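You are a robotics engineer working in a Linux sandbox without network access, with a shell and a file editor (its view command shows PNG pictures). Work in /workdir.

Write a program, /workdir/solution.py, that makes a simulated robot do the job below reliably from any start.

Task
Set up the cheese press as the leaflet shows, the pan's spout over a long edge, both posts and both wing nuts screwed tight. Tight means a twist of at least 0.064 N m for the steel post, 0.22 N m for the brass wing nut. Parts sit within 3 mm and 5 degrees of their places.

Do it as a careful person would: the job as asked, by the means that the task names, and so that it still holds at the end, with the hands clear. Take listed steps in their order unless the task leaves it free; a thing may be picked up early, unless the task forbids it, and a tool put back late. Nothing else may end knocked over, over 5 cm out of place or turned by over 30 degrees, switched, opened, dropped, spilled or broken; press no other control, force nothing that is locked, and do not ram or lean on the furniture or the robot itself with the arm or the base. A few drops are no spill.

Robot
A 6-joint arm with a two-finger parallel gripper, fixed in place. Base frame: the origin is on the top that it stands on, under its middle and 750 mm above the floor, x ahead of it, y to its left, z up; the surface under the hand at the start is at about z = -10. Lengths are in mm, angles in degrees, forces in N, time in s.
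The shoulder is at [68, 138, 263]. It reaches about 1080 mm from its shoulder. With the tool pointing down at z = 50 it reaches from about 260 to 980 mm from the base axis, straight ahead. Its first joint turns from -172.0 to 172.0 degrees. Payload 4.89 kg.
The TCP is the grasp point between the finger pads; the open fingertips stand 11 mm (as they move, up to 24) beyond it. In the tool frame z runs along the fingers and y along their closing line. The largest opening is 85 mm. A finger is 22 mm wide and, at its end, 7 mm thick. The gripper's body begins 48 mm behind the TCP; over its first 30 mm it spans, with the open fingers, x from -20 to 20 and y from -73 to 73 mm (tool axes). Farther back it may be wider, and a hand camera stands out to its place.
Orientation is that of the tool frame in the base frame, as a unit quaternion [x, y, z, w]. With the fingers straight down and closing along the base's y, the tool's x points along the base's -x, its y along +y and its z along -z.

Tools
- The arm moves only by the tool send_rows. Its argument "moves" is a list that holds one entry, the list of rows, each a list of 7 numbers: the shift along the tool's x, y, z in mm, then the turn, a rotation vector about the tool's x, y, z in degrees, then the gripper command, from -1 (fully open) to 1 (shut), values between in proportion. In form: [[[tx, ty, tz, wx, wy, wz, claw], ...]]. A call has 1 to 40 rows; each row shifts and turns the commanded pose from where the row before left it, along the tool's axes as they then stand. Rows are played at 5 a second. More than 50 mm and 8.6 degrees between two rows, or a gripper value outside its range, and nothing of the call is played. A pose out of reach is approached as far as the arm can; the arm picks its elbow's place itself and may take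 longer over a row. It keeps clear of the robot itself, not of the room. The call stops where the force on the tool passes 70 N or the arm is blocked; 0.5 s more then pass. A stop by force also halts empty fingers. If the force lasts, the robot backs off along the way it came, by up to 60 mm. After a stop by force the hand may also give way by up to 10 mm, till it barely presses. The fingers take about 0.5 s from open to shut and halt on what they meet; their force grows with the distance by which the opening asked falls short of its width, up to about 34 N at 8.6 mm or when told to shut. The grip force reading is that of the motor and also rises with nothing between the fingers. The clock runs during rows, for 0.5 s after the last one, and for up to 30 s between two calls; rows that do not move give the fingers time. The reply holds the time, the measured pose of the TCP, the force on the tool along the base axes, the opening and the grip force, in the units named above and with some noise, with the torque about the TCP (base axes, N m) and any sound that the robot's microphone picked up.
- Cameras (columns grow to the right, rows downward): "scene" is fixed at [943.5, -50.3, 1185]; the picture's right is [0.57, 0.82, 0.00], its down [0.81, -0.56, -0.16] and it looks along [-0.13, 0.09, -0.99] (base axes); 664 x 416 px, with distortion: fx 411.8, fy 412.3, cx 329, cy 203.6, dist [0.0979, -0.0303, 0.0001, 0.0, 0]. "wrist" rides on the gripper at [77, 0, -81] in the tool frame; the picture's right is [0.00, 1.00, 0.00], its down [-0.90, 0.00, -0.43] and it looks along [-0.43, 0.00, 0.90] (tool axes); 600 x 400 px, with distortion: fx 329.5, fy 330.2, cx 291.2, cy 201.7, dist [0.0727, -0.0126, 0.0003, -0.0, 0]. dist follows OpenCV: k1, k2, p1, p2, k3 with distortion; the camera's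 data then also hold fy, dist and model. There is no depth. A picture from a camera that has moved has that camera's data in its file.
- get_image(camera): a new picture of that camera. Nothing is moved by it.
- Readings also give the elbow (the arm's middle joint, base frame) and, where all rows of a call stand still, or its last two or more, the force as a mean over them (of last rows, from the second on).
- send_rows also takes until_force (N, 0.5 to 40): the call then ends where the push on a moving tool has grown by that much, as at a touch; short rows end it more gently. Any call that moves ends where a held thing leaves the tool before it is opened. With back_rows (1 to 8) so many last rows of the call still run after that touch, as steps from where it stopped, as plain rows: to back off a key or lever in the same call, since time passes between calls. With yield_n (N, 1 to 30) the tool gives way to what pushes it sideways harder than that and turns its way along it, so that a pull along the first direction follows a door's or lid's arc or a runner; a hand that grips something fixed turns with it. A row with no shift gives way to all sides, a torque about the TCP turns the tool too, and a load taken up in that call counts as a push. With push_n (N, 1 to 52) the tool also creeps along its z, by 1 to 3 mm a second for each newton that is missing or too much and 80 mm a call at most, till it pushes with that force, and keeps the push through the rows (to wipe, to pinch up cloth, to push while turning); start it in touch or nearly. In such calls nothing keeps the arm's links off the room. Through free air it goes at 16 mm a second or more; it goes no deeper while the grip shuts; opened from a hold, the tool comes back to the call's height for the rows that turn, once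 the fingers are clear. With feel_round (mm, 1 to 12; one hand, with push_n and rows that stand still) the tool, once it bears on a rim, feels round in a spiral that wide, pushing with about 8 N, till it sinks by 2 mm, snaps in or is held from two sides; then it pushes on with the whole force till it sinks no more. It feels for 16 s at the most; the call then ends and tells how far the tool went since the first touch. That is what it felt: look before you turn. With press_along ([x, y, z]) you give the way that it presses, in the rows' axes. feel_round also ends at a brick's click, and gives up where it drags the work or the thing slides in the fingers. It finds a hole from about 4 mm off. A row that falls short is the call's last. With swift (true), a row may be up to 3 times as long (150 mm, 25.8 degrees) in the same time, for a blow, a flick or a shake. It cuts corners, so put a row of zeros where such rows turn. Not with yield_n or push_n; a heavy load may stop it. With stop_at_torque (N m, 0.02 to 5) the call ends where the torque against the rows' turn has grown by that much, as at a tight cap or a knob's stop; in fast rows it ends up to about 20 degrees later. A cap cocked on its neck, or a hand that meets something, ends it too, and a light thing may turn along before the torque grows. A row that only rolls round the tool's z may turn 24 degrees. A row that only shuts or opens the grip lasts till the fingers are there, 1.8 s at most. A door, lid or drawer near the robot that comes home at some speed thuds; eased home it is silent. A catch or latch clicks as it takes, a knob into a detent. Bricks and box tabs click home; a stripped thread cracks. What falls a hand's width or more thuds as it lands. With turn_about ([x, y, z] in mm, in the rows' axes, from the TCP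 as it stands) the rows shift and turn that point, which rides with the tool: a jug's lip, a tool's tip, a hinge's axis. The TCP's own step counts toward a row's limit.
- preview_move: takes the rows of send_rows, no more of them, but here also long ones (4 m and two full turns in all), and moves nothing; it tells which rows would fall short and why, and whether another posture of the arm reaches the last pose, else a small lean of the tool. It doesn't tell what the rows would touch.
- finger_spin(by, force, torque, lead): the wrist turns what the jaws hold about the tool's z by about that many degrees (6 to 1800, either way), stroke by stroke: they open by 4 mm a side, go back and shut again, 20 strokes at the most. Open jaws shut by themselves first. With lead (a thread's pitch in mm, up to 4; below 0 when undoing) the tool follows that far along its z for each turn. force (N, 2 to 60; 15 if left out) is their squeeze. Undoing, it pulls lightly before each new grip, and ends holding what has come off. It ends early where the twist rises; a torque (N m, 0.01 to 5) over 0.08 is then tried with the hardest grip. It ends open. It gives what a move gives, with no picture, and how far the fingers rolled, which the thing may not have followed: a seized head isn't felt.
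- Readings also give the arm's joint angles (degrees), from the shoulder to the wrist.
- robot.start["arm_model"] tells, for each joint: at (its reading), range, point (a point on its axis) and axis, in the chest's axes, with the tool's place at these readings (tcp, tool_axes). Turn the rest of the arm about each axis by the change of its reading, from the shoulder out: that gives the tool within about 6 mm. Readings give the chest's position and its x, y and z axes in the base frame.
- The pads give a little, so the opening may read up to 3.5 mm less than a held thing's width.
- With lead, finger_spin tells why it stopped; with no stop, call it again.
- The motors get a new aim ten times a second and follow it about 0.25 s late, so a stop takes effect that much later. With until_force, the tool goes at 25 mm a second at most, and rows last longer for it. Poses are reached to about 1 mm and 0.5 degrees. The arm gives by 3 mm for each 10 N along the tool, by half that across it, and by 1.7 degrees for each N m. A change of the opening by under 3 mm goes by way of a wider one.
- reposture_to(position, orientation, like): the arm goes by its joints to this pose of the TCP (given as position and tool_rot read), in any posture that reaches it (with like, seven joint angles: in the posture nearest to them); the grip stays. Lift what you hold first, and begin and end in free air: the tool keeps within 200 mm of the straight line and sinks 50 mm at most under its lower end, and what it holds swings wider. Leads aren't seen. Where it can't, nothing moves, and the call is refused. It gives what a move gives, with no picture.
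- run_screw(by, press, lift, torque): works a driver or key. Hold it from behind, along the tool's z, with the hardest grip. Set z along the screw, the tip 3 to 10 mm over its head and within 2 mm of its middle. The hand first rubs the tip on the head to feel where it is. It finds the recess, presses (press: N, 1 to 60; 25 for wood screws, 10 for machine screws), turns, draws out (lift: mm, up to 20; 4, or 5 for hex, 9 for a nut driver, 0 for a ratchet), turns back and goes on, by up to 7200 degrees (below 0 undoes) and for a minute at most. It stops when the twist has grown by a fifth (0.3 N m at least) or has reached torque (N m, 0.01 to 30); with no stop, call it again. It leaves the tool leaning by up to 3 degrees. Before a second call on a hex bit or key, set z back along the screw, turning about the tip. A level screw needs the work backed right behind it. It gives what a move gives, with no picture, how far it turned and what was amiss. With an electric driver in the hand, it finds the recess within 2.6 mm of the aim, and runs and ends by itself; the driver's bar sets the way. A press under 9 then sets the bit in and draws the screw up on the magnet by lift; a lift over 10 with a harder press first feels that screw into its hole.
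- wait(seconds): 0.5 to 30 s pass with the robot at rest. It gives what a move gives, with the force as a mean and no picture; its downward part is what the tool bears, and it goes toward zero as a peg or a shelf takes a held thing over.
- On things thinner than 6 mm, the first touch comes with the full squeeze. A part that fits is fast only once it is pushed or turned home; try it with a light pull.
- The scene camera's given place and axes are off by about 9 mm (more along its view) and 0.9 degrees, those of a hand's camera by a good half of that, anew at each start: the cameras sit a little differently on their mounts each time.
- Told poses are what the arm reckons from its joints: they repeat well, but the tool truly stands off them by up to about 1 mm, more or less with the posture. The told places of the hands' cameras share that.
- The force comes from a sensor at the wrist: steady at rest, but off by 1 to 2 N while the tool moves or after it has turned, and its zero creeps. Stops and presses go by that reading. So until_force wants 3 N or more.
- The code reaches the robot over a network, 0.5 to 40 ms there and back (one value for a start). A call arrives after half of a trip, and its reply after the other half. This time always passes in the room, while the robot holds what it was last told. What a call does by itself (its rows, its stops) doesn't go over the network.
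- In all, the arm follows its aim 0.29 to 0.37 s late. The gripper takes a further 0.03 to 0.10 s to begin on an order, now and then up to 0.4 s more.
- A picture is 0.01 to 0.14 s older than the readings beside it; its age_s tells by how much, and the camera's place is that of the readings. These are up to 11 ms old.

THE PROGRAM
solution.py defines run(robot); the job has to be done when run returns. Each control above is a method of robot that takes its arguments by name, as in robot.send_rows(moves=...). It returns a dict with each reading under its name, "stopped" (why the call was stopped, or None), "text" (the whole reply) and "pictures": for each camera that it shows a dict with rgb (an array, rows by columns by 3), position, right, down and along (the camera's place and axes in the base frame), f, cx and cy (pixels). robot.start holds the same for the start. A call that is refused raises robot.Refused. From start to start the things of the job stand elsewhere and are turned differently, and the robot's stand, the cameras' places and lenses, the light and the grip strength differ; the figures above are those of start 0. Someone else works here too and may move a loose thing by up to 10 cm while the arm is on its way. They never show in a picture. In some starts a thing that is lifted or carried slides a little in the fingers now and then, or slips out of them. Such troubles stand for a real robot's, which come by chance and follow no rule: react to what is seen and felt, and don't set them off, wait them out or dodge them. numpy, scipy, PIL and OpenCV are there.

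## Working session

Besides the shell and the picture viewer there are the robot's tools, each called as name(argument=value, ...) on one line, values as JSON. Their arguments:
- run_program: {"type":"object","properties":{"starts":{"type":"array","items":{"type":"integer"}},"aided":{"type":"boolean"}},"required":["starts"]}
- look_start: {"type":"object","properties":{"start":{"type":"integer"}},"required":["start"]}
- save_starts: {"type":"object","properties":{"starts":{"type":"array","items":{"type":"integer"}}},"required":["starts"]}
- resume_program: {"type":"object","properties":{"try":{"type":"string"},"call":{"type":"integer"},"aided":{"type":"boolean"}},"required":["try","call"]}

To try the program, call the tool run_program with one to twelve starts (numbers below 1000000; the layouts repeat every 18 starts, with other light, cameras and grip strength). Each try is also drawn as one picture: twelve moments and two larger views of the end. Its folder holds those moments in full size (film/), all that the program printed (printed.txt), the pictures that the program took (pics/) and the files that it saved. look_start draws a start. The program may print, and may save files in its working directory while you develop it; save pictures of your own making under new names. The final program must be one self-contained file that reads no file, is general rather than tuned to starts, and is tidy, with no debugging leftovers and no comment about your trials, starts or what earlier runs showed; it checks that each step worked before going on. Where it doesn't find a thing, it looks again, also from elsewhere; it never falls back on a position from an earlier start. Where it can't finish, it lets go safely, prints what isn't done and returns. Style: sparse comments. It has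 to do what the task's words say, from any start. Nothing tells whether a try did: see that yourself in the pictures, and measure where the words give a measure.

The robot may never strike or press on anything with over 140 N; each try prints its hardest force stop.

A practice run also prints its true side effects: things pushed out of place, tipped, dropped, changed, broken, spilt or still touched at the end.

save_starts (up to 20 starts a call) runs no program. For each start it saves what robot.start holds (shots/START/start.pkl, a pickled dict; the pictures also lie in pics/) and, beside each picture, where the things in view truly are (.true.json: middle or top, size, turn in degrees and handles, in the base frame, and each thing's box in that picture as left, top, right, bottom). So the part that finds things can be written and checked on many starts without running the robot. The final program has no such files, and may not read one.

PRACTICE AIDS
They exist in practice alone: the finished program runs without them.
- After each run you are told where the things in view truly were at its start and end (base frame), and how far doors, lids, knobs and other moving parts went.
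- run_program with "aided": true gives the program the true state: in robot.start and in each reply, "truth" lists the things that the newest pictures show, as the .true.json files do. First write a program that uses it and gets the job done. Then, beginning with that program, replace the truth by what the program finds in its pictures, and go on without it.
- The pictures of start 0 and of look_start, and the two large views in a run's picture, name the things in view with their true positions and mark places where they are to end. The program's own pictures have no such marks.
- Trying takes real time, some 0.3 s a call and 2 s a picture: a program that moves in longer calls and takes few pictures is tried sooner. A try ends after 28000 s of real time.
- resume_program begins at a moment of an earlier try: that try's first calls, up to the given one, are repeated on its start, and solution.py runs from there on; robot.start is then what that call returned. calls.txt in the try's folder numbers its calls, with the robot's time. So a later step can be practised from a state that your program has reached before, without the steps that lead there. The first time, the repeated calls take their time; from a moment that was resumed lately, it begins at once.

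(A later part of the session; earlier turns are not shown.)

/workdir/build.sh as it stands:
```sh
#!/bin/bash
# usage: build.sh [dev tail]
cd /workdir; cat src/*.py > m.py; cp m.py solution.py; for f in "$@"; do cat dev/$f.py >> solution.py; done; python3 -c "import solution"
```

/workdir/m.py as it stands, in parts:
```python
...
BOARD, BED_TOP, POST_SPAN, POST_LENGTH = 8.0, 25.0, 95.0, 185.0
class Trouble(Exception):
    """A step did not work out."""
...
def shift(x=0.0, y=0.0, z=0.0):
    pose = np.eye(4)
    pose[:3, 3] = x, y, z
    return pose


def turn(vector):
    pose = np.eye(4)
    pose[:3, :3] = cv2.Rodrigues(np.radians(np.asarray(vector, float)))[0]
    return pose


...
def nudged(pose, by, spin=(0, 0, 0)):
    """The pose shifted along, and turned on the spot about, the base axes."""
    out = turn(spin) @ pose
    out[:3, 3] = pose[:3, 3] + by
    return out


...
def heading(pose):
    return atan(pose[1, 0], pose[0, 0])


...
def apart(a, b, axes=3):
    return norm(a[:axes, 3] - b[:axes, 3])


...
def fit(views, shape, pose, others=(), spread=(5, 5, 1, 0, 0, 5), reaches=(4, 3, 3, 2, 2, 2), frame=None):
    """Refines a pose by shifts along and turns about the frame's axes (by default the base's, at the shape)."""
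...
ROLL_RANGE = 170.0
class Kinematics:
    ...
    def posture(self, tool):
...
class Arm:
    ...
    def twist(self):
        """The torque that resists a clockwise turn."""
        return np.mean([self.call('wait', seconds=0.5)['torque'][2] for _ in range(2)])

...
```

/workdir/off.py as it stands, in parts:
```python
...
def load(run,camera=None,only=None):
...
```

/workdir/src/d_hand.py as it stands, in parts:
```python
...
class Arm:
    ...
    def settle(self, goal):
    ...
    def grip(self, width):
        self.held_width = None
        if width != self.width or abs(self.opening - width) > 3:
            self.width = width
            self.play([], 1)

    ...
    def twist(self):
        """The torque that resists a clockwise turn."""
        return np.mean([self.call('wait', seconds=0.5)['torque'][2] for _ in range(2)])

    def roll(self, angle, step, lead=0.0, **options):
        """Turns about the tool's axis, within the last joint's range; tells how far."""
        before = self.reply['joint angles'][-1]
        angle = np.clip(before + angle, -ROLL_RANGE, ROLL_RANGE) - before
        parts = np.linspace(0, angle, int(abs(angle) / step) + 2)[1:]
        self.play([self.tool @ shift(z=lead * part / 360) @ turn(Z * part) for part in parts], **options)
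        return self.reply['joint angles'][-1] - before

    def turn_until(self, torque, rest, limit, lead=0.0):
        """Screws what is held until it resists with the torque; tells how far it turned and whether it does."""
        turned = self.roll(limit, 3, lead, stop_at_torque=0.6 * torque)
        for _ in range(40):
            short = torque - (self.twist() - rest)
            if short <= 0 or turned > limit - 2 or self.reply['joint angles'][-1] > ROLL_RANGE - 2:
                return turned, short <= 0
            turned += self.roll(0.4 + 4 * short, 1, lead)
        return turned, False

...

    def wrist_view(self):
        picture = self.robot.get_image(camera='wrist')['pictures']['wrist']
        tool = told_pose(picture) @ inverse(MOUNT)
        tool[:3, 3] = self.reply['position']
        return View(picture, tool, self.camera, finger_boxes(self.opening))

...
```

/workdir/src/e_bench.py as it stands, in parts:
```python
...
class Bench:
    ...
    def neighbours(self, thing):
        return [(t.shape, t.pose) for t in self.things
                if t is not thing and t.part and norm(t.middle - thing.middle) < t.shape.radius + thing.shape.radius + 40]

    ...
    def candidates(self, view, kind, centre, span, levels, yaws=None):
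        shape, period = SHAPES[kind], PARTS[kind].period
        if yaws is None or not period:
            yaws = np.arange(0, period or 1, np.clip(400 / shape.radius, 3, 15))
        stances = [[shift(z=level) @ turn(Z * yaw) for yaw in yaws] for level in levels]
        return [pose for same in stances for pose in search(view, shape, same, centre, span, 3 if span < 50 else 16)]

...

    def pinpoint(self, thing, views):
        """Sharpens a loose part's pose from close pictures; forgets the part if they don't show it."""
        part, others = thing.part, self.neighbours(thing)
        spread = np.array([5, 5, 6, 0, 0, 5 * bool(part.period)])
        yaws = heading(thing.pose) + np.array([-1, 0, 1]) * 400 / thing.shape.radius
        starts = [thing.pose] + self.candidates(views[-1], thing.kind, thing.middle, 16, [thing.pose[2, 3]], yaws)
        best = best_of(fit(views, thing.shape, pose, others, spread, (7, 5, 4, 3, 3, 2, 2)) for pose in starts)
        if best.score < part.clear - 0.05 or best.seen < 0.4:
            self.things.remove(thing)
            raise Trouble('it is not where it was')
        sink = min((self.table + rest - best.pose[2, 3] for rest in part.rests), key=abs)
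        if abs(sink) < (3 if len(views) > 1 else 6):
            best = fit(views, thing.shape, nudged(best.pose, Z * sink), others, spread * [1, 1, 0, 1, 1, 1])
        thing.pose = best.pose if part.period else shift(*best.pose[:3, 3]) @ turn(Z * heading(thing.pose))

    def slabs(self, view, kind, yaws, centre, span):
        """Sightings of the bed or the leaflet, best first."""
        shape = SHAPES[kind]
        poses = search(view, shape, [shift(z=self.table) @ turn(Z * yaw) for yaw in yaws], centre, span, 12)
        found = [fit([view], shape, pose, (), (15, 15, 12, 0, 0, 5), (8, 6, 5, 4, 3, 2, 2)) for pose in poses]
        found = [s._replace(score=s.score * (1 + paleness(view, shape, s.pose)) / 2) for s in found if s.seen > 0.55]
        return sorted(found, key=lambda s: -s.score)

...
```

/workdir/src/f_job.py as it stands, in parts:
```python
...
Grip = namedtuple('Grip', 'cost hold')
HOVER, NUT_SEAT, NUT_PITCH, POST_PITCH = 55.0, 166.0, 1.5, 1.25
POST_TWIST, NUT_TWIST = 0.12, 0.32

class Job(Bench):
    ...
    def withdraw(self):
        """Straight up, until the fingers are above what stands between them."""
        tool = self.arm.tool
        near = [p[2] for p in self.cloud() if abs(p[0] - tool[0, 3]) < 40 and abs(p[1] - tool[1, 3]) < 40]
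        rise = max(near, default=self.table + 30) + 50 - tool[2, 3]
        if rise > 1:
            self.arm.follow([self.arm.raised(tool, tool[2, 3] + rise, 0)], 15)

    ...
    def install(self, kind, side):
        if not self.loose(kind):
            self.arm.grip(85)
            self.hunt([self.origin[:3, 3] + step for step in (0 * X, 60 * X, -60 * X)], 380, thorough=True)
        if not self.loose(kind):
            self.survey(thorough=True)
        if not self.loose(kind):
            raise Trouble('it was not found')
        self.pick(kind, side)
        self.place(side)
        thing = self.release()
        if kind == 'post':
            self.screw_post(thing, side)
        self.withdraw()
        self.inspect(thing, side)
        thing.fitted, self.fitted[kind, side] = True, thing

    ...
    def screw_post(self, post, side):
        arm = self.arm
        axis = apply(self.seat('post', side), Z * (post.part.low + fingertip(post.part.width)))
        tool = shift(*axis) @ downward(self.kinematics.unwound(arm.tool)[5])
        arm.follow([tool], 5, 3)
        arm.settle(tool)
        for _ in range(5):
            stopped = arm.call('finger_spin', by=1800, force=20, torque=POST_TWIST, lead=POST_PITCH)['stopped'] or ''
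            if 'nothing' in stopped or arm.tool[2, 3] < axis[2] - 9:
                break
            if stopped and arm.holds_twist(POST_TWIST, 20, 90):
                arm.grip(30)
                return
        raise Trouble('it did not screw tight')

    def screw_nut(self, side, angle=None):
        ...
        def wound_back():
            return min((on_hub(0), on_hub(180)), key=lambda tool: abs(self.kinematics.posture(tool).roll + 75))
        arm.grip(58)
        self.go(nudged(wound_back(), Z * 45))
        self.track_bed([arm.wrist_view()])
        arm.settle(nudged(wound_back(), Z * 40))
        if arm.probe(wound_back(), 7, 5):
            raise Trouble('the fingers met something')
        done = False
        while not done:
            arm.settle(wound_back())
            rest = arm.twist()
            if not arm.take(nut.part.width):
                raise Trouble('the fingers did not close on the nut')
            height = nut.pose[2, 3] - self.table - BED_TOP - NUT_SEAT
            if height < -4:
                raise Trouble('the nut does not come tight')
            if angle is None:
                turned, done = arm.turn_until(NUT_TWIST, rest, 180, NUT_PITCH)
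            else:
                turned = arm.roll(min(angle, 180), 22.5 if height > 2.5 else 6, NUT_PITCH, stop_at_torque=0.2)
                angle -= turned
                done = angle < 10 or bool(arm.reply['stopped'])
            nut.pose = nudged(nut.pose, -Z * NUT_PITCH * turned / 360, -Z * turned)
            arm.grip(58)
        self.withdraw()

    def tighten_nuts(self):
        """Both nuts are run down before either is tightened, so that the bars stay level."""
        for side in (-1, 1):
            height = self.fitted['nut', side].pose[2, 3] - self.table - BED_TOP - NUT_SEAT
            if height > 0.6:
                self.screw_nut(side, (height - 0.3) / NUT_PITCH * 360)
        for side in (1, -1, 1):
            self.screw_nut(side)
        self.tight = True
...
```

```bash
cd /workdir; grep -nE 'screw_post|holds_twist' runs/013_start0/log.txt | cut -d: -f2- | grep -v 'twist<' | sed 's/the fingers rolled[^=]*=/rolled=/; s/by=1800 force=20 torque=0.12 lead=1.25//; s/<install//; s/<screw_post//' | cut -c1-220 | awk 'NR<=75'
```

```text
39 125.5 follow [718.4 -137.6 194.2] F [0.2 0.0 0.2] tz 0.02 o 19.7 j6 -13.3 
40 186.7 screw_post<<lambda>  [718.5 -137.6 190.4] F [0.73 1.6 -3.87] tz -0.04 o 15.6 j6 146.9 fingers rolled=1060.0 strokes=7
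41 229.5 screw_post<<lambda>  [718.0 -137.7 189.0] F [-0.19 0.25 -0.34] tz -0.02 o 15.6 j6 -7.7 stopped=the twist at the wrist rose to the torque asked for fingers rolled=362.0 strokes=5
46 234.4 roll<turn_until<holds_twist stop_at_torque=0.072 [718.0 -137.7 189.1] F [0.1 0.4 0.2] tz -0.03 o 9.5 j6 -7.4 stopped=stopped in row 2: the torque grew by the amount asked; the commanded p
49 237.3 roll<turn_until<holds_twist [718.0 -137.7 189.1] F [-0.1 0.6 -0.1] tz 0.14 o 9.5 j6 -7.0 
52 240.3 grip [718.1 -137.7 189.1] F [-0.04 0.55 -0.12] tz 0.01 o 29.6 j6 -6.9 
77 283.2 follow [702.2 51.7 195.0] F [0.1 0.0 -0.1] tz 0.0 o 19.7 j6 2.4 
78 284.2 settle [702.1 51.8 195.0] F [0.2 0.5 -0.1] tz 0.01 o 19.7 j6 2.5 
79 285.2 settle [702.1 51.8 195.0] F [0.1 0.2 -0.1] tz 0.0 o 19.7 j6 2.5 
80 286.2 settle [702.0 51.5 194.1] F [0.1 0.1 0.1] tz 0.0 o 19.7 j6 2.6 
81 346.3 screw_post<<lambda>  [702.5 51.8 190.4] F [0.54 2.04 -4.01] tz -0.03 o 15.6 j6 152.8 fingers rolled=1050.0 strokes=7
82 388.2 screw_post<<lambda>  [702.3 51.4 189.0] F [0.86 1.08 -0.19] tz 0.0 o 15.6 j6 9.6 stopped=the twist at the wrist rose to the torque asked for fingers rolled=384.0 strokes=5
87 393.1 roll<turn_until<holds_twist stop_at_torque=0.072 [702.3 51.4 189.1] F [-0.2 0.0 0.3] tz -0.04 o 9.5 j6 9.9 stopped=stopped in row 2: the torque grew by the amount asked; the commanded p
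90 396.2 roll<turn_until<holds_twist [702.3 51.4 189.1] F [-0.4 -0.1 -0.1] tz 0.11 o 9.5 j6 10.9 
93 399.0 roll<turn_until<holds_twist [702.3 51.4 189.1] F [0.0 -0.1 -0.1] tz 0.12 o 9.5 j6 11.2 
96 401.9 roll<turn_until<holds_twist [702.4 51.4 189.1] F [0.0 -0.2 0.0] tz 0.12 o 9.5 j6 11.8 
99 404.7 roll<turn_until<holds_twist [702.4 51.4 189.1] F [0.0 0.0 -0.1] tz 0.11 o 9.5 j6 12.4 
102 407.6 roll<turn_until<holds_twist [702.4 51.4 189.1] F [0.0 -0.1 -0.1] tz 0.11 o 9.5 j6 12.8 
105 410.5 roll<turn_until<holds_twist [702.4 51.4 189.1] F [-0.3 -0.1 0.0] tz 0.11 o 9.5 j6 13.6 
108 413.3 roll<turn_until<holds_twist [702.4 51.4 189.1] F [-0.5 0.1 0.0] tz 0.11 o 9.5 j6 14.0 
111 416.2 roll<turn_until<holds_twist [702.4 51.4 189.1] F [-0.1 -0.3 0.0] tz 0.1 o 9.5 j6 14.7 
114 419.0 roll<turn_until<holds_twist [702.4 51.4 189.1] F [-0.3 -0.1 0.3] tz 0.09 o 9.5 j6 15.3 
117 421.9 roll<turn_until<holds_twist [702.5 51.4 189.1] F [0.0 -0.2 0.3] tz 0.1 o 9.5 j6 16.0 
120 424.7 roll<turn_until<holds_twist [702.5 51.4 189.1] F [-0.2 -0.3 0.3] tz 0.08 o 9.5 j6 16.4 
123 427.6 roll<turn_until<holds_twist [702.5 51.4 189.1] F [-0.3 -0.3 -0.1] tz 0.08 o 9.5 j6 17.3 
126 430.4 roll<turn_until<holds_twist [702.5 51.4 189.1] F [-0.4 0.0 0.1] tz 0.08 o 9.5 j6 18.1 
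129 433.3 roll<turn_until<holds_twist [702.5 51.4 189.1] F [0.0 0.0 -0.1] tz 0.07 o 9.5 j6 18.7 
132 436.1 roll<turn_until<holds_twist [702.5 51.4 189.1] F [-0.1 0.3 0.0] tz 0.08 o 9.5 j6 19.2 
135 439.0 roll<turn_until<holds_twist [702.5 51.4 189.1] F [-0.4 0.0 -0.4] tz 0.06 o 9.5 j6 20.3 
138 441.9 roll<turn_until<holds_twist [702.5 51.4 189.1] F [0.0 -0.1 -0.1] tz 0.07 o 9.5 j6 20.7 
141 444.7 roll<turn_until<holds_twist [702.5 51.3 189.1] F [0.0 -0.1 -0.2] tz 0.05 o 9.5 j6 21.7 
144 447.6 roll<turn_until<holds_twist [702.5 51.3 189.1] F [-0.4 0.2 -0.2] tz 0.05 o 9.5 j6 22.4 
147 450.4 roll<turn_until<holds_twist [702.5 51.3 189.1] F [-0.2 0.0 -0.2] tz 0.05 o 9.5 j6 23.0 
150 453.3 roll<turn_until<holds_twist [702.5 51.3 189.2] F [-0.1 -0.3 -0.1] tz 0.04 o 9.5 j6 24.0 
153 456.1 roll<turn_until<holds_twist [702.6 51.3 189.2] F [0.1 -0.3 -0.2] tz 0.04 o 9.5 j6 24.9 
156 459.0 roll<turn_until<holds_twist [702.6 51.3 189.2] F [0.1 -0.3 0.0] tz 0.04 o 9.5 j6 25.5 
159 461.8 roll<turn_until<holds_twist [702.6 51.3 189.2] F [0.3 -0.2 -0.1] tz 0.02 o 9.5 j6 26.5 
162 464.7 roll<turn_until<holds_twist [702.6 51.3 189.2] F [0.1 0.1 -0.6] tz 0.01 o 9.5 j6 27.5 
165 467.6 roll<turn_until<holds_twist [702.6 51.2 189.2] F [0.1 -0.3 -0.1] tz 0.04 o 9.2 j6 28.6 
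168 470.4 roll<turn_until<holds_twist [702.6 51.2 189.2] F [0.3 -0.5 -0.2] tz 0.03 o 9.2 j6 29.1 
171 473.3 roll<turn_until<holds_twist [702.6 51.2 189.2] F [0.3 -0.2 -0.5] tz 0.05 o 9.2 j6 30.0 
174 476.1 roll<turn_until<holds_twist [702.7 51.2 189.2] F [0.4 -0.7 -0.5] tz 0.05 o 9.2 j6 31.0 
177 479.0 roll<turn_until<holds_twist [702.7 51.2 189.2] F [-0.1 -0.3 -0.2] tz 0.06 o 9.2 j6 31.6 
180 481.8 roll<turn_until<holds_twist [702.5 51.2 189.2] F [2.7 -2.1 -0.1] tz 0.03 o 9.2 j6 32.5 
183 484.9 roll<turn_until<holds_twist [702.7 51.1 189.2] F [0.3 -0.3 -0.1] tz 0.11 o 9.2 j6 33.1 
186 487.7 roll<turn_until<holds_twist [702.7 51.1 189.2] F [0.2 0.1 -0.3] tz 0.11 o 9.2 j6 34.1 
189 490.6 roll<turn_until<holds_twist [702.7 51.1 189.2] F [0.0 -0.1 -0.5] tz 0.1 o 9.2 j6 34.5 
192 493.4 roll<turn_until<holds_twist [702.7 51.1 189.2] F [0.2 -0.2 -0.6] tz 0.11 o 9.2 j6 35.4 
195 496.3 roll<turn_until<holds_twist [702.5 51.2 189.2] F [2.8 -1.9 -0.6] tz 0.11 o 9.2 j6 35.8 
198 499.1 roll<turn_until<holds_twist [702.8 51.0 189.1] F [0.9 -0.7 -1.0] tz 0.09 o 9.2 j6 36.1 
201 502.0 roll<turn_until<holds_twist [702.7 51.0 189.2] F [0.7 -0.7 -1.0] tz 0.11 o 9.2 j6 37.0 
204 504.9 roll<turn_until<holds_twist [702.6 51.1 189.1] F [2.9 -1.7 -0.7] tz 0.11 o 9.2 j6 37.4 
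207 507.7 roll<turn_until<holds_twist [702.7 51.0 189.1] F [0.7 -0.4 -0.9] tz 0.1 o 9.5 j6 37.7 
208 568.3 screw_post<<lambda>  [702.7 51.2 188.7] F [0.46 -0.43 -0.83] tz -0.01 o 15.6 j6 36.4 stopped=the twist at the wrist rose to the torque asked for fingers rolled=320.0 strokes=9
213 573.0 roll<turn_until<holds_twist stop_at_torque=0.072 [702.7 51.2 188.7] F [0.0 -0.1 0.2] tz -0.03 o 9.2 j6 37.0 stopped=stopped in row 2: the torque grew by the amount asked; the commanded p
216 575.9 roll<turn_until<holds_twist [702.7 51.2 188.7] F [-0.1 0.4 0.0] tz 0.12 o 9.2 j6 37.2 
219 578.9 grip [702.7 51.2 188.7] F [0.0 0.2 0.17] tz 0.0 o 29.6 j6 37.8 
```

```bash
cd /workdir; grep -E 'screw_nut' runs/013_start0/log.txt | grep -E 'roll<|twist<' | sed 's/<tighten_nuts//; s/<screw_nut//; s/stopped=stopped in//; s/: the torque grew.*/ TORQUE/; s/seconds=0.5//; s/stop_at_torque/sat/' | awk '/twist/{printf " |%s", $(NF-4); next}{printf "\n%s", $0}' | cut -c1-170; grep -c . runs/013_start0/log.txt; grep -iE 'sound|heard|thud|crack|click' runs/013_start0/log.txt | cut -c1-200 | head; cat runs/013_start0/printed.txt; ls runs/013_start0 | grep -v '^p0'
```

```text
 |0.0 |-0.01
676 1353.8 roll sat=0.2 [718.1 -137.4 216.0] F [-3.1 -0.6 -2.0] tz -0.02 o 18.7 j6 152.5 
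678 1357.5 roll<settle [718.3 -136.9 215.4] F [-0.6 0.0 0.5] tz 0.0 o 58.1 j6 -28.1  |-0.01 |-0.01
685 1366.2 roll sat=0.2 [717.8 -137.8 214.9] F [0.1 1.2 -1.5] tz 0.0 o 18.7 j6 152.6 
687 1369.6 roll<settle [718.5 -138.0 214.7] F [0.2 0.2 0.1] tz 0.01 o 58.1 j6 -27.5  |0.01 |0.0
694 1378.3 roll sat=0.2 [717.6 -137.8 215.1] F [-2.9 3.6 -0.5] tz 0.0 o 18.7 j6 153.1 
696 1382.0 roll<settle [718.2 -137.9 214.3] F [-0.2 0.0 0.1] tz 0.0 o 58.1 j6 -27.6  |0.0 |0.0
703 1390.7 roll sat=0.2 [717.6 -138.0 213.6] F [0.0 1.8 -4.3] tz -0.02 o 18.7 j6 152.5 
705 1394.1 roll<settle [718.0 -138.2 213.5] F [0.0 0.0 -0.3] tz -0.01 o 58.1 j6 -27.4  |0.0 |-0.01
712 1402.8 roll sat=0.2 [717.8 -137.9 213.0] F [-4.9 1.3 -3.5] tz 0.0 o 18.7 j6 152.7 
714 1406.5 roll<settle [719.2 -137.2 212.6] F [0.1 -0.1 -0.1] tz -0.01 o 58.1 j6 -27.7  |0.0 |0.0
721 1415.2 roll sat=0.2 [717.8 -137.6 212.3] F [-4.4 1.3 -3.4] tz -0.01 o 18.7 j6 153.1 
723 1419.0 roll<settle [718.7 -137.5 211.8] F [0.4 -0.3 0.0] tz 0.0 o 58.1 j6 -27.5  |0.0 |-0.01
730 1427.7 roll sat=0.2 [717.4 -137.9 211.5] F [-4.3 1.4 -3.5] tz 0.0 o 18.7 j6 153.0 
732 1431.4 roll<settle [719.0 -137.4 211.5] F [0.0 0.2 0.1] tz 0.0 o 58.1 j6 -27.1  |0.01 |0.0
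739 1440.1 roll sat=0.2 [717.9 -137.9 210.8] F [0.6 2.0 -1.7] tz -0.01 o 18.7 j6 153.3 
741 1443.5 roll<settle [718.3 -137.8 209.5] F [0.3 0.0 -0.3] tz -0.01 o 58.1 j6 -26.5  |-0.01 |0.0
748 1452.2 roll sat=0.2 [716.8 -138.0 210.2] F [-8.5 0.2 -2.1] tz -0.01 o 18.7 j6 154.0 
750 1455.9 roll<settle [719.4 -137.5 209.9] F [-0.1 -0.2 -0.1] tz 0.01 o 58.1 j6 -26.9  |0.01 |0.01
757 1464.6 roll sat=0.2 [717.7 -137.9 209.2] F [-2.4 2.8 -3.0] tz -0.01 o 18.7 j6 154.1 
759 1468.0 roll<settle [718.6 -137.7 208.9] F [0.0 -0.1 0.1] tz 0.0 o 58.1 j6 -26.4  |0.0 |0.0
763 1478.1 roll sat=0.2 [717.8 -137.8 208.2] F [-2.8 3.1 -3.9] tz -0.01 o 18.7 j6 153.8 
765 1481.5 roll<settle [718.5 -138.1 208.8] F [0.1 0.2 -0.2] tz -0.02 o 58.1 j6 -26.5  |0.0 |0.01
772 1495.3 roll sat=0.2 [717.9 -137.9 207.5] F [-2.1 2.5 -6.0] tz -0.05 o 18.7 j6 151.9  |0.0 |-0.01
784 1516.1 roll sat=0.2 [701.8 51.5 216.2] F [0.4 1.8 -4.0] tz -0.04 o 18.7 j6 167.3 
786 1519.5 roll<settle [701.7 51.5 216.0] F [0.4 0.1 -0.4] tz 0.0 o 58.1 j6 -12.6  |0.0 |0.01
793 1528.4 roll sat=0.2 [701.9 51.4 214.4] F [0.7 1.6 -4.2] tz -0.03 o 18.7 j6 167.2 
795 1531.7 roll<settle [702.1 51.3 214.4] F [-0.2 0.4 0.0] tz 0.0 o 58.1 j6 -13.0  |0.01 |0.01
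800 1538.5 roll sat=0.2 [701.6 51.6 214.9] F [0.0 1.3 -1.4] tz -0.01 o 18.7 j6 167.7 
802 1541.8 roll<settle [702.5 51.4 213.8] F [-0.5 -0.1 -0.2] tz 0.0 o 58.1 j6 -12.2  |0.0 |0.01
809 1550.5 roll sat=0.2 [701.5 51.7 214.2] F [0.6 1.5 -1.9] tz -0.02 o 18.7 j6 167.6 
811 1553.7 roll<settle [702.1 51.3 213.8] F [0.0 0.2 -0.4] tz -0.01 o 58.1 j6 -12.3  |0.0 |0.01
818 1562.8 roll sat=0.2 [702.1 51.6 212.9] F [2.9 0.6 -4.0] tz -0.02 o 18.7 j6 168.0 
820 1566.1 roll<settle [701.9 51.8 212.7] F [-0.2 0.3 0.1] tz -0.01 o 58.1 j6 -12.4  |-0.01 |-0.01
827 1574.8 roll sat=0.2 [702.1 51.7 212.0] F [1.3 1.3 -4.4] tz -0.02 o 18.7 j6 167.7 
829 1578.2 roll<settle [701.5 52.1 212.1] F [0.2 0.1 -0.5] tz 0.0 o 58.1 j6 -12.2  |0.0 |0.0
836 1586.9 roll sat=0.2 [701.6 51.5 211.4] F [-3.1 2.5 -3.9] tz 0.01 o 18.7 j6 167.6 
838 1590.4 roll<settle [702.4 51.7 211.3] F [-0.1 -0.3 -0.1] tz -0.01 o 58.1 j6 -12.4  |-0.01 |-0.01
845 1599.1 roll sat=0.2 [702.1 51.3 210.5] F [3.1 3.7 -4.3] tz -0.01 o 18.7 j6 167.6 
847 1602.5 roll<settle [702.0 51.5 210.3] F [-0.1 -0.4 -0.1] tz 0.01 o 58.1 j6 -12.5  |0.01 |0.02
851 1608.2 roll sat=0.2 [701.9 51.0 209.9] F [2.3 4.2 -2.1] tz -0.01 o 18.7 j6 167.8 
853 1611.6 roll<settle [701.6 51.1 209.2] F [0.1 0.4 0.1] tz -0.02 o 58.1 j6 -12.6  |-0.01 |0.0
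860 1620.3 roll sat=0.2 [701.7 51.8 209.6] F [0.4 1.5 -3.6] tz -0.04 o 18.7 j6 167.7 
862 1623.6 roll<settle [702.4 51.4 209.4] F [0.2 0.2 0.3] tz -0.01 o 58.1 j6 -12.2  |0.0 |0.0
869 1636.7 roll sat=0.2 [701.6 51.8 208.9] F [-1.5 -1.3 -3.9] tz 0.02 o 18.7 j6 168.2 
871 1640.1 roll<settle [702.3 52.3 209.2] F [0.0 -0.3 -0.3] tz 0.01 o 58.1 j6 -12.0  |0.01 |0.0
878 1653.0 roll sat=0.2 [702.7 51.7 208.4] F [0.5 1.1 -3.9] tz 0.06 o 18.4 j6 167.4  |0.01 |0.01
893 1680.7 roll<turn_until sat=0.192 [702.1 51.6 207.3] F [0.1 1.1 -1.9] tz -0.13 o 18.4 j6 50.5  row 23 TORQUE |-0.09 |-0.08
896 1684.0 roll<turn_until [702.0 51.6 207.3] F [0.2 0.5 -1.9] tz 0.23 o 18.4 j6 52.0  |0.21 |0.2
899 1686.8 roll<turn_until [702.0 51.6 207.3] F [0.2 0.8 -2.0] tz 0.25 o 18.7 j6 52.7  |0.22 |0.21
902 1689.7 roll<turn_until [702.0 51.6 207.3] F [0.2 0.8 -2.2] tz 0.23 o 18.7 j6 53.7  |0.22 |0.21
905 1692.5 roll<turn_until [702.0 51.6 207.3] F [-0.1 0.8 -2.0] tz 0.24 o 18.7 j6 54.5  |0.23 |0.21
908 1695.4 roll<turn_until [702.0 51.6 207.2] F [-0.2 0.6 -2.2] tz 0.23 o 18.7 j6 55.2  |0.21 |0.21
911 1698.2 roll<turn_until [702.0 51.6 207.2] F [0.0 1.0 -2.2] tz 0.21 o 18.7 j6 56.4  |0.19 |0.18
914 1701.1 roll<turn_until [702.0 51.7 207.2] F [0.3 0.9 -2.2] tz 0.2 o 18.7 j6 57.2  |0.19 |0.2
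917 1703.9 roll<turn_until [701.9 51.7 207.2] F [-0.1 1.1 -2.4] tz 0.19 o 18.7 j6 58.1  |0.19 |0.2
920 1706.8 roll<turn_until [701.9 51.7 207.2] F [0.0 0.9 -2.1] tz 0.19 o 18.7 j6 59.0  |0.18 |0.16
923 1709.8 roll<turn_until [701.9 51.7 207.2] F [0.1 1.0 -2.0] tz 0.16 o 18.7 j6 60.4  |0.15 |0.15
926 1712.9 roll<turn_until [701.9 51.7 207.2] F [-0.1 1.4 -2.1] tz 0.15 o 18.7 j6 61.4  |0.14 |0.13
929 1716.0 roll<turn_until [701.9 51.8 207.2] F [0.2 1.1 -2.4] tz 0.15 o 18.7 j6 62.4  |0.14 |0.13
932 1719.0 roll<turn_until [701.9 51.8 207.2] F [0.4 1.1 -2.3] tz 0.13 o 18.7 j6 63.7  |0.11 |0.11
935 1722.1 roll<turn_until [701.9 51.8 207.2] F [0.3 0.9 -2.4] tz 0.22 o 18.7 j6 64.9  |0.21 |0.2
938 1724.9 roll<turn_until [701.9 51.8 207.2] F [0.6 0.9 -2.5] tz 0.37 o 18.7 j6 65.6  |0.36 |0.35 |0.0 |0.01
955 1756.6 roll<turn_until sat=0.192 [718.1 -138.3 206.7] F [-5.0 0.5 -2.5] tz 0.1 o 18.4 j6 89.6 
956 1761.4 roll<turn_until sat=0.192 [718.3 -137.8 206.6] F [-0.6 0.9 -0.6] tz -0.03 o 18.7 j6 141.9  row 20 TORQUE |-0.03 |-0.03
959 1764.5 roll<turn_until [718.2 -137.8 206.6] F [-0.3 0.0 -1.0] tz 0.55 o 18.7 j6 142.5  |0.54 |0.52 |-0.01 |0.0
976 1790.0 roll<turn_until sat=0.192 [701.9 51.6 206.5] F [-0.8 -0.3 0.1] tz -0.05 o 18.7 j6 -114.5  row 2 TORQUE |-0.03 |-0.03
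979 1793.0 roll<turn_until [701.9 51.6 206.5] F [-0.4 -0.3 0.2] tz 0.53 o 18.7 j6 -113.8  |0.52 |0.5
1156
[460] fitting the spring: it would not go in
[986] done cpu 99
calls.txt
film
film.png
log.txt
pics
printed.txt
solution.py
start.pkl
```

```bash
cd /workdir; python3 - <<'E'
import pickle,glob
f=sorted(glob.glob('runs/013_start0/p0*.pkl'))
print(len(f))
for g in f[-6:]:
    o=pickle.load(open(g,'rb'))
    print(g[-9:],[(t['name'].split()[-1],t['foot_top_z'][0],t['yaw'],t['tilt']) for t in o['truth'] if t['name'].split()[-1] in('nut','washer','yoke','bar','spring','disc','block','post')])
print([t for t in o['truth'] if 'nut' in t['name']][0])
E
tail -5 runs/013_start0/calls.txt | cut -c1-300; du -sh runs; df -h . | tail -1
```

```text
101
p0665.pkl [('disc', 61.0, 130.0, 0), ('block', 71.0, 130.0, 0), ('bar', 116.0, -85.0, 0), ('spring', 132.0, -146.0, 0), ('spring', 132.0, 35.0, 0), ('yoke', 164.0, -85.0, 0), ('washer', 176.0, 33.0, 0), ('washer', 176.0, 33.0, 0), ('post', 15.0, 65.0, 0), ('nut', 189.0, 5.0, 0), ('post', 15.0, 65.0, 0), ('nut', 189.0, 5.0, 0)]
p0776.pkl [('disc', 61.0, 130.0, 0), ('block', 71.0, 130.0, 0), ('bar', 115.0, -85.0, 1), ('spring', 133.0, -146.0, 1), ('spring', 131.0, 35.0, 1), ('yoke', 163.0, -85.0, 1), ('washer', 177.0, 33.0, 1), ('washer', 175.0, 33.0, 1), ('post', 15.0, 65.0, 0), ('nut', 189.0, 5.0, 0), ('post', 15.0, 65.0, 0), ('nut', 180.0, 6.0, 0)]
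p0882.pkl [('disc', 60.0, 130.0, 0), ('block', 70.0, 130.0, 0), ('bar', 115.0, -85.0, 0), ('spring', 131.0, -146.0, 0), ('spring', 131.0, 35.0, 0), ('yoke', 163.0, -85.0, 0), ('washer', 175.0, 33.0, 0), ('washer', 175.0, 33.0, 0), ('post', 15.0, 65.0, 0), ('nut', 180.0, 17.0, 0), ('post', 15.0, 65.0, 0), ('nut', 180.0, 6.0, 0)]
p0944.pkl [('disc', 60.0, 130.0, 0), ('block', 70.0, 130.0, 0), ('bar', 115.0, -85.0, 0), ('spring', 131.0, -146.0, 0), ('spring', 131.0, 35.0, 0), ('yoke', 163.0, -85.0, 0), ('washer', 175.0, 33.0, 0), ('washer', 175.0, 33.0, 0), ('post', 15.0, 65.0, 0), ('nut', 180.0, -40.0, 0), ('post', 15.0, 65.0, 0), ('nut', 180.0, 6.0, 0)]
p0965.pkl [('disc', 60.0, 130.0, 0), ('block', 70.0, 130.0, 0), ('bar', 115.0, -85.0, 0), ('spring', 131.0, -146.0, 0), ('spring', 131.0, 35.0, 0), ('yoke', 163.0, -85.0, 0), ('washer', 175.0, 33.0, 0), ('washer', 175.0, 33.0, 0), ('post', 15.0, 65.0, 0), ('nut', 180.0, -40.0, 0), ('post', 15.0, 65.0, 0), ('nut', 180.0, -132.0, 0)]
p0986.pkl [('disc', 60.0, 130.0, 0), ('block', 70.0, 130.0, 0), ('bar', 115.0, -85.0, 0), ('spring', 131.0, -146.0, 0), ('spring', 131.0, 35.0, 0), ('yoke', 163.0, -85.0, 0), ('washer', 175.0, 33.0, 0), ('washer', 175.0, 33.0, 0), ('post', 15.0, 65.0, 0), ('nut', 180.0, -40.0, 0), ('post', 15.0, 65.0, 0), ('nut', 180.0, -132.0, 0)]
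{'name': 'walnut yoke', 'centre': [711.0, -44.0, 169.0], 'size': [230.0, 30.0, 12.0], 'yaw': -85.0, 'tilt': 0, 'foot_top_z': [163.0, 175.0]}
982 1796.1 s send_rows
983 1797.9 s send_rows
984 1798.9 s send_rows
985 1801.1 s send_rows
986 1801.1 s get_image
441M	runs
/dev/vda        252G  1.9G   80G   3% /
```

```bash
cd /workdir; python3 - <<'E'
def sub(p,a,b):
    s=open(p).read(); assert s.count(a)==1,(p,a,s.count(a)); open(p,'w').write(s.replace(a,b))
def between(p,a,b,new):
    s=open(p).read(); i=s.index(a); j=s.index(b,i); open(p,'w').write(s[:i]+new+s[j:])
open('ed.py','w').write('''def sub(p,a,b):
    s=open(p).read(); assert s.count(a)==1,(p,a,s.count(a)); open(p,'w').write(s.replace(a,b))
def between(p,a,b,new):
    s=open(p).read(); i=s.index(a); j=s.index(b,i) if b else len(s); open(p,'w').write(s[:i]+new+s[j:])
A,B,C,D,E,F=['src/'+n+'.py' for n in 'a_shapes b_vision c_arm d_hand e_bench f_job'.split()]
''')
between('src/e_bench.py','    def pinpoint','    def slabs','''    def pinpoint(self, thing, views):
        """Sharpens a loose part's pose from close pictures; forgets the part if they don't show it."""
        part, others = thing.part, self.neighbours(thing)
        levels = sorted((self.table + rest for rest in part.rests), key=lambda z: abs(z - thing.pose[2, 3]))
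        yaws = heading(thing.pose) + np.array([-1, 0, 1]) * 400 / thing.shape.radius
        starts = self.candidates(views[-1], thing.kind, thing.middle, 16, levels if views[1:] else levels[:1], yaws)
        found = [fit(views, thing.shape, pose, others, (5, 5, 0, 0, 0, 5 * bool(part.period)), (7, 5, 4, 3, 3, 2, 2))
                 for pose in starts + [nudged(thing.pose, Z * (levels[0] - thing.pose[2, 3]))]]
        best = max(found, key=lambda s: s.score + 0.03 * np.isclose(s.pose[2, 3], levels[0]))
        if best.score < part.clear - 0.1 or best.seen < 0.4:
            self.things.remove(thing)
            raise Trouble('it is not where it was')
        thing.pose = best.pose if part.period else shift(*best.pose[:3, 3]) @ turn(Z * heading(thing.pose))

''')
between('src/d_hand.py','    def turn_until','    def wrist_view','''    def turn_until(self, torque, rest, limit, least, lead=0.0):
        """Screws what is held until it resists with the torque; tells how far it turned and whether it does."""
        turned = self.roll(limit, 3, lead, stop_at_torque=0.7 * torque)
        for _ in range(16):
            short = torque - (self.twist() - rest)
            if short <= 0 or turned > limit - 2 or self.reply['joint angles'][-1] > ROLL_RANGE - 2:
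                return turned, short <= 0
            turned += self.roll(least + 3 * short, 3, lead)
        return turned, False

    def holds_twist(self, torque, gape, room):
        """Tells whether the round thing between the fingers withstands the torque."""
        self.grip(gape)
        if self.reply['joint angles'][-1] > ROLL_RANGE - room:
            self.roll(-room, 23)
        rest = self.twist()
        self.grip(0)
        return self.turn_until(torque, rest, room, 2.2)[1]

''')
sub('src/f_job.py','POST_TWIST, NUT_TWIST = 0.12, 0.32','POST_TWIST, NUT_TWIST = 0.085, 0.32')
sub('src/f_job.py','torque=POST_TWIST, lead','torque=POST_TWIST + 0.01, lead')
between('src/f_job.py','        done = False\n','        self.withdraw()\n\n    def tighten','''        arm.settle(wound_back())
        done = False
        while not done:
            arm.roll(self.kinematics.posture(wound_back()).roll - self.kinematics.posture(arm.tool).roll, 23)
            if apart(arm.tool, wound_back()) > 1.3:
                arm.settle(wound_back())
            height = nut.pose[2, 3] - self.table - BED_TOP - NUT_SEAT
            rest = arm.twist() if angle is None else 0.0
            # With a light squeeze the wings can spread the fingers, which softens the stop.
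            arm.grip(nut.part.width - 2.5)
            if abs(arm.opening - nut.part.width) > 1.4:
                raise Trouble('the fingers did not close on the nut')
            if height < -4:
                raise Trouble('the nut does not come tight')
            if angle is None:
                turned, done = arm.turn_until(NUT_TWIST, rest, 180, 0.3, NUT_PITCH)
            else:
                turned = arm.roll(min(angle, 180), 22.5 if height > 2.5 else 8, NUT_PITCH, stop_at_torque=0.2)
                angle -= turned
                done = angle < 10 or bool(arm.reply['stopped'])
            if done and (angle is None or arm.reply['stopped']):
                turned -= WING_PLAY
            nut.pose = nudged(nut.pose, -Z * NUT_PITCH * turned / 360, -Z * turned)
            arm.grip(58)
''')
sub('src/f_job.py','HOVER, NUT_SEAT, NUT_PITCH, POST_PITCH = 55.0, 166.0, 1.5, 1.25','HOVER, NUT_SEAT, NUT_PITCH, POST_PITCH, WING_PLAY = 55.0, 166.0, 1.5, 1.25, 30.0')
E
./build.sh log full
```

```text
(no output)
```

run_program(starts=[1,2,7,12,21,27], aided=true)

```text
start 1: the program ran to its end; ended at 1056 s after 434 calls; force stops 0; side effects: none; picture: runs/014_start1/film.png
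truly, at the start (base frame, mm): marble press bed middle [622.0, 94.0, 19.0], turned 42.0 degrees; drip pan middle [348.0, -269.0, 18.0], turned 45.0 degrees; cheese mold middle [522.0, -117.0, 43.0], turned 45.0 degrees; follower disc middle [389.0, -100.0, 25.0], turned 45.0 degrees; pusher block middle [462.0, -211.0, 31.0], turned 45.0 degrees; maple press bar middle [918.0, 185.0, 24.0], turned 45.0 degrees; coil spring middle [760.0, 201.0, 24.0], turned 45.0 degrees; coil spring middle [799.0, 240.0, 24.0], turned 45.0 degrees; walnut yoke middle [873.0, 230.0, 22.0], turned 45.0 degrees; brass washer middle [1032.0, 302.0, 18.0], turned 45.0 degrees; brass washer middle [989.0, 344.0, 18.0], turned 45.0 degrees; steel post middle [840.0, 376.0, 101.0], turned 45.0 degrees; brass wing nut middle [849.0, 290.0, 19.0], turned 45.0 degrees; steel post middle [897.0, 433.0, 101.0], turned 45.0 degrees; brass wing nut middle [909.0, 350.0, 19.0], turned 45.0 degrees; cheese press leaflet middle [329.0, 294.0, 133.0], turned 59.0 degrees
truly, at the end (base frame, mm): marble press bed middle [623.0, 96.0, 19.0], turned 42.0 degrees; drip pan middle [369.0, -268.0, 18.0], turned 89.0 degrees; cheese mold middle [522.0, -117.0, 43.0], turned 45.0 degrees; follower disc middle [389.0, -100.0, 25.0], turned 45.0 degrees; maple press bar middle [918.0, 185.0, 24.0], turned 45.0 degrees; coil spring middle [760.0, 201.0, 24.0], turned 45.0 degrees; coil spring middle [799.0, 240.0, 24.0], turned 45.0 degrees; walnut yoke middle [873.0, 230.0, 22.0], turned 45.0 degrees; brass washer middle [1032.0, 302.0, 18.0], turned 45.0 degrees; brass washer middle [989.0, 344.0, 18.0], turned 45.0 degrees; steel post middle [552.0, 32.0, 118.0], turned -1.0 degrees; brass wing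 nut middle [849.0, 290.0, 19.0], turned 45.0 degrees; steel post middle [693.0, 159.0, 118.0], turned -33.0 degrees; brass wing nut middle [909.0, 350.0, 19.0], turned 45.0 degrees; curd board middle [399.0, -167.0, 4.0], turned 45.0 degrees
[172] fitting the pan: it would not go in
[222] fitting the pan: it would not go in
[271] fitting the pan: it would not go in
[324] fitting the pan: it would not go in
[378] fitting the pan: it would not go in
[428] fitting the pan: it would not go in
[434] Stopped: fitting the pan failed
[434] Not done: pan, mold, follower, pusher, bar, spring, spring, yoke, washer, washer, nut, nut, tightening the nuts cpu 185

start 2: the program ran to its end; ended at 129 s after 40 calls; force stops 0; side effects: none; picture: runs/014_start2/film.png
truly, at the start (base frame, mm): marble press bed middle [735.0, -50.0, 9.0], turned 90.0 degrees; drip pan middle [802.0, -496.0, 8.0], turned 93.0 degrees; cheese mold middle [803.0, -266.0, 33.0], turned 93.0 degrees; follower disc middle [702.0, -354.0, 15.0], turned 93.0 degrees; pusher block middle [834.0, -372.0, 21.0], turned 93.0 degrees; maple press bar middle [868.0, 230.0, 14.0], turned 90.0 degrees; coil spring middle [745.0, 130.0, 14.0], turned 90.0 degrees; coil spring middle [745.0, 185.0, 14.0], turned 90.0 degrees; walnut yoke middle [804.0, 230.0, 12.0], turned 90.0 degrees; brass washer middle [866.0, 393.0, 8.0], turned 90.0 degrees; brass washer middle [806.0, 393.0, 8.0], turned 90.0 degrees; steel post middle [678.0, 310.0, 91.0], turned 90.0 degrees; brass wing nut middle [745.0, 255.0, 9.0], turned 90.0 degrees; steel post middle [678.0, 390.0, 91.0], turned 90.0 degrees; brass wing nut middle [745.0, 340.0, 9.0], turned 90.0 degrees; cheese press leaflet middle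 [373.0, -7.0, 123.0], turned 109.0 degrees
truly, at the end (base frame, mm): marble press bed middle [735.0, -50.0, 9.0], turned 90.0 degrees; drip pan middle [802.0, -496.0, 8.0], turned 93.0 degrees; cheese mold middle [803.0, -266.0, 33.0], turned 93.0 degrees; follower disc middle [702.0, -354.0, 15.0], turned 93.0 degrees; pusher block middle [834.0, -372.0, 21.0], turned 93.0 degrees; maple press bar middle [868.0, 230.0, 14.0], turned 90.0 degrees; coil spring middle [745.0, 130.0, 14.0], turned 90.0 degrees; coil spring middle [745.0, 185.0, 14.0], turned 90.0 degrees; walnut yoke middle [804.0, 230.0, 12.0], turned 90.0 degrees; brass washer middle [866.0, 393.0, 8.0], turned 90.0 degrees; brass washer middle [806.0, 393.0, 8.0], turned 90.0 degrees; steel post middle [678.0, 310.0, 91.0], turned 90.0 degrees; brass wing nut middle [745.0, 255.0, 9.0], turned 90.0 degrees; steel post middle [678.0, 390.0, 91.0], turned 90.0 degrees; brass wing nut middle [745.0, 340.0, 9.0], turned 90.0 degrees; cheese press leaflet middle [373.0, -7.0, 123.0], turned 109.0 degrees
[25] moving the leaflet aside: there is no free way for the arm
[32] moving the leaflet aside: there is no free way for the arm
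[39] moving the leaflet aside: there is no free way for the arm
[40] Stopped: moving the leaflet aside failed
[40] Not done: post, post, pan, mold, follower, pusher, bar, spring, spring, yoke, washer, washer, nut, nut, tightening the nuts cpu 53

start 7: the program ran to its end; ended at 689 s after 230 calls; force stops 0; side effects: none; picture: runs/014_start7/film.png
truly, at the start (base frame, mm): marble press bed middle [631.0, 83.0, 19.0], turned 46.0 degrees; drip pan middle [337.0, -269.0, 18.0], turned 39.0 degrees; cheese mold middle [523.0, -133.0, 43.0], turned 39.0 degrees; follower disc middle [393.0, -104.0, 25.0], turned 39.0 degrees; pusher block middle [455.0, -221.0, 31.0], turned 39.0 degrees; maple press bar middle [918.0, 185.0, 24.0], turned 45.0 degrees; coil spring middle [760.0, 202.0, 24.0], turned 45.0 degrees; coil spring middle [799.0, 240.0, 24.0], turned 45.0 degrees; walnut yoke middle [873.0, 231.0, 22.0], turned 45.0 degrees; brass washer middle [1032.0, 302.0, 18.0], turned 45.0 degrees; brass washer middle [989.0, 344.0, 18.0], turned 45.0 degrees; steel post middle [840.0, 376.0, 101.0], turned 45.0 degrees; brass wing nut middle [849.0, 290.0, 19.0], turned 45.0 degrees; steel post middle [897.0, 433.0, 101.0], turned 45.0 degrees; brass wing nut middle [909.0, 350.0, 19.0], turned 45.0 degrees; cheese press leaflet middle [408.0, 378.0, 133.0], turned 33.0 degrees
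truly, at the end (base frame, mm): marble press bed middle [634.0, 83.0, 19.0], turned 43.0 degrees; drip pan middle [337.0, -269.0, 18.0], turned 39.0 degrees; cheese mold middle [523.0, -133.0, 43.0], turned 39.0 degrees; follower disc middle [393.0, -104.0, 25.0], turned 39.0 degrees; pusher block middle [455.0, -221.0, 31.0], turned 39.0 degrees; maple press bar middle [918.0, 185.0, 24.0], turned 45.0 degrees; coil spring middle [760.0, 201.0, 24.0], turned 45.0 degrees; coil spring middle [799.0, 240.0, 24.0], turned 45.0 degrees; walnut yoke middle [873.0, 230.0, 22.0], turned 45.0 degrees; brass washer middle [1032.0, 302.0, 18.0], turned 45.0 degrees; brass washer middle [989.0, 344.0, 18.0], turned 45.0 degrees; steel post middle [565.0, 17.0, 118.0], turned 11.0 degrees; brass wing nut middle [849.0, 290.0, 19.0], turned 45.0 degrees; steel post middle [966.0, 514.0, 12.0], turned 141.0 degrees; brass wing nut middle [909.0, 350.0, 19.0], turned 45.0 degrees; curd board middle [397.0, -172.0, 4.0], turned 39.0 degrees
[164] fitting the post: it would not go in
[173] fitting the post: it is not where it was
[190] fitting the post: it is not where it was
[199] fitting the post: it is not where it was
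[214] fitting the post: it is not where it was
[229] fitting the post: it is not where it was
[230] Stopped: fitting the post failed
[230] Not done: post, pan, mold, follower, pusher, bar, spring, spring, yoke, washer, washer, nut, nut, tightening the nuts cpu 108

start 12: the program ran to its end; ended at 1102 s after 419 calls; force stops 0; side effects: none; picture: runs/014_start12/film.png
truly, at the start (base frame, mm): marble press bed middle [611.0, 106.0, 19.0], turned 48.0 degrees; drip pan middle [366.0, -287.0, 18.0], turned 49.0 degrees; cheese mold middle [529.0, -123.0, 43.0], turned 49.0 degrees; follower disc middle [396.0, -115.0, 25.0], turned 49.0 degrees; pusher block middle [476.0, -221.0, 31.0], turned 49.0 degrees; maple press bar middle [918.0, 185.0, 24.0], turned 45.0 degrees; coil spring middle [760.0, 202.0, 24.0], turned 45.0 degrees; coil spring middle [799.0, 240.0, 24.0], turned 45.0 degrees; walnut yoke middle [873.0, 231.0, 22.0], turned 45.0 degrees; brass washer middle [1032.0, 302.0, 18.0], turned 45.0 degrees; brass washer middle [989.0, 344.0, 18.0], turned 45.0 degrees; steel post middle [840.0, 376.0, 101.0], turned 45.0 degrees; brass wing nut middle [849.0, 290.0, 19.0], turned 45.0 degrees; steel post middle [897.0, 433.0, 101.0], turned 45.0 degrees; brass wing nut middle [909.0, 350.0, 19.0], turned 45.0 degrees; curd board middle [410.0, -182.0, 4.0], turned 49.0 degrees
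truly, at the end (base frame, mm): marble press bed middle [610.0, 107.0, 19.0], turned 47.0 degrees; drip pan middle [602.0, 115.0, 35.0], turned -133.0 degrees; cheese mold middle [610.0, 108.0, 64.0], turned 95.0 degrees; follower disc middle [610.0, 108.0, 88.0], turned 66.0 degrees; pusher block middle [609.0, 109.0, 103.0], turned 66.0 degrees; maple press bar middle [610.0, 107.0, 134.0], turned 47.0 degrees; walnut yoke middle [609.0, 106.0, 180.0], turned 47.0 degrees; brass washer middle [1032.0, 302.0, 18.0], turned 45.0 degrees; brass washer middle [985.0, 346.0, 18.0], turned 38.0 degrees; steel post middle [545.0, 37.0, 118.0], turned 5.0 degrees; brass wing nut middle [849.0, 290.0, 19.0], turned 45.0 degrees; brass wing nut middle [909.0, 350.0, 19.0], turned 45.0 degrees; press parts board middle [875.0, 277.0, 10.0], turned 45.0 degrees
[324] fitting the washer: the bed is not where it was
[341] fitting the washer: the bed is not where it was
[362] fitting the washer: the bed is not where it was
[379] fitting the washer: the bed is not where it was
[396] fitting the washer: the bed is not where it was
[413] fitting the washer: the bed is not where it was
[419] Stopped: fitting the washer failed
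[419] Not done: washer, washer, nut, nut, tightening the nuts cpu 101

start 21: the program ran to its end; ended at 495 s after 148 calls; force stops 0; side effects: press pan is still touched; picture: runs/014_start21/film.png
truly, at the start (base frame, mm): marble press bed middle [733.0, -39.0, 9.0], turned 88.0 degrees; drip pan middle [815.0, -486.0, 8.0], turned 99.0 degrees; cheese mold middle [793.0, -256.0, 33.0], turned 99.0 degrees; follower disc middle [702.0, -354.0, 15.0], turned 99.0 degrees; pusher block middle [834.0, -359.0, 21.0], turned 99.0 degrees; maple press bar middle [868.0, 230.0, 14.0], turned 90.0 degrees; coil spring middle [745.0, 130.0, 14.0], turned 90.0 degrees; coil spring middle [745.0, 185.0, 14.0], turned 90.0 degrees; walnut yoke middle [804.0, 230.0, 12.0], turned 90.0 degrees; brass washer middle [866.0, 393.0, 8.0], turned 90.0 degrees; brass washer middle [806.0, 393.0, 8.0], turned 90.0 degrees; steel post middle [678.0, 310.0, 91.0], turned 90.0 degrees; brass wing nut middle [745.0, 255.0, 9.0], turned 90.0 degrees; steel post middle [678.0, 390.0, 91.0], turned 90.0 degrees; brass wing nut middle [745.0, 340.0, 9.0], turned 90.0 degrees; cheese press leaflet middle [408.0, -147.0, 123.0], turned 105.0 degrees
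truly, at the end (base frame, mm): marble press bed middle [732.0, -40.0, 9.0], turned 87.0 degrees; drip pan middle [736.0, -49.0, 54.0], turned 7.0 degrees; cheese mold middle [793.0, -256.0, 33.0], turned 99.0 degrees; follower disc middle [702.0, -354.0, 15.0], turned 99.0 degrees; pusher block middle [834.0, -359.0, 21.0], turned 99.0 degrees; maple press bar middle [868.0, 230.0, 14.0], turned 90.0 degrees; coil spring middle [745.0, 130.0, 14.0], turned 90.0 degrees; coil spring middle [745.0, 185.0, 14.0], turned 90.0 degrees; walnut yoke middle [804.0, 230.0, 12.0], turned 90.0 degrees; brass washer middle [866.0, 393.0, 8.0], turned 90.0 degrees; brass washer middle [806.0, 393.0, 8.0], turned 90.0 degrees; steel post middle [727.0, -134.0, 108.0], turned 57.0 degrees; brass wing nut middle [745.0, 255.0, 9.0], turned 90.0 degrees; steel post middle [737.0, 55.0, 108.0], turned 58.0 degrees; brass wing nut middle [745.0, 340.0, 9.0], turned 90.0 degrees; press parts board middle [773.0, 265.0, 0.0], turned 90.0 degrees
[147] fitting the pan: it would not go in
[148] Stopped: there is no free way for the arm
[148] Not done: pan, mold, follower, pusher, bar, spring, spring, yoke, washer, washer, nut, nut, tightening the nuts cpu 66

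start 27: the program ran to its end; ended at 706 s after 200 calls; force stops 0; side effects: none; picture: runs/014_start27/film.png
truly, at the start (base frame, mm): marble press bed middle [632.0, 78.0, 19.0], turned 47.0 degrees; drip pan middle [368.0, -280.0, 18.0], turned 44.0 degrees; cheese mold middle [543.0, -129.0, 43.0], turned 44.0 degrees; follower disc middle [411.0, -111.0, 25.0], turned 44.0 degrees; pusher block middle [482.0, -223.0, 31.0], turned 44.0 degrees; maple press bar middle [918.0, 185.0, 24.0], turned 45.0 degrees; coil spring middle [760.0, 201.0, 24.0], turned 45.0 degrees; coil spring middle [799.0, 240.0, 24.0], turned 45.0 degrees; walnut yoke middle [873.0, 230.0, 22.0], turned 45.0 degrees; brass washer middle [1032.0, 302.0, 18.0], turned 45.0 degrees; brass washer middle [989.0, 344.0, 18.0], turned 45.0 degrees; steel post middle [840.0, 376.0, 101.0], turned 45.0 degrees; brass wing nut middle [849.0, 290.0, 19.0], turned 45.0 degrees; steel post middle [897.0, 433.0, 101.0], turned 45.0 degrees; brass wing nut middle [909.0, 350.0, 19.0], turned 45.0 degrees; cheese press leaflet middle [351.0, 306.0, 133.0], turned 55.0 degrees
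truly, at the end (base frame, mm): marble press bed middle [632.0, 79.0, 19.0], turned 47.0 degrees; drip pan middle [325.0, -244.0, 18.0], turned 40.0 degrees; cheese mold middle [543.0, -129.0, 43.0], turned 44.0 degrees; follower disc middle [411.0, -111.0, 25.0], turned 44.0 degrees; pusher block middle [482.0, -223.0, 31.0], turned 44.0 degrees; maple press bar middle [918.0, 185.0, 24.0], turned 45.0 degrees; coil spring middle [760.0, 201.0, 24.0], turned 45.0 degrees; coil spring middle [799.0, 240.0, 24.0], turned 45.0 degrees; walnut yoke middle [873.0, 230.0, 22.0], turned 45.0 degrees; brass washer middle [1032.0, 302.0, 18.0], turned 45.0 degrees; brass washer middle [989.0, 344.0, 18.0], turned 45.0 degrees; steel post middle [567.0, 10.0, 118.0], turned 4.0 degrees; brass wing nut middle [849.0, 290.0, 19.0], turned 45.0 degrees; steel post middle [697.0, 148.0, 118.0], turned -28.0 degrees; brass wing nut middle [909.0, 350.0, 19.0], turned 45.0 degrees; curd board middle [420.0, -179.0, 4.0], turned 44.0 degrees
[196] fitting the pan: it is not where it was
[200] fitting the pan: there is no way to grip it
[200] fitting the pan: there is no way to grip it
[200] fitting the pan: there is no way to grip it
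[200] fitting the pan: there is no way to grip it
[200] fitting the pan: there is no way to grip it
[200] Stopped: fitting the pan failed
[200] Not done: pan, mold, follower, pusher, bar, spring, spring, yoke, washer, washer, nut, nut, tightening the nuts cpu 87
```

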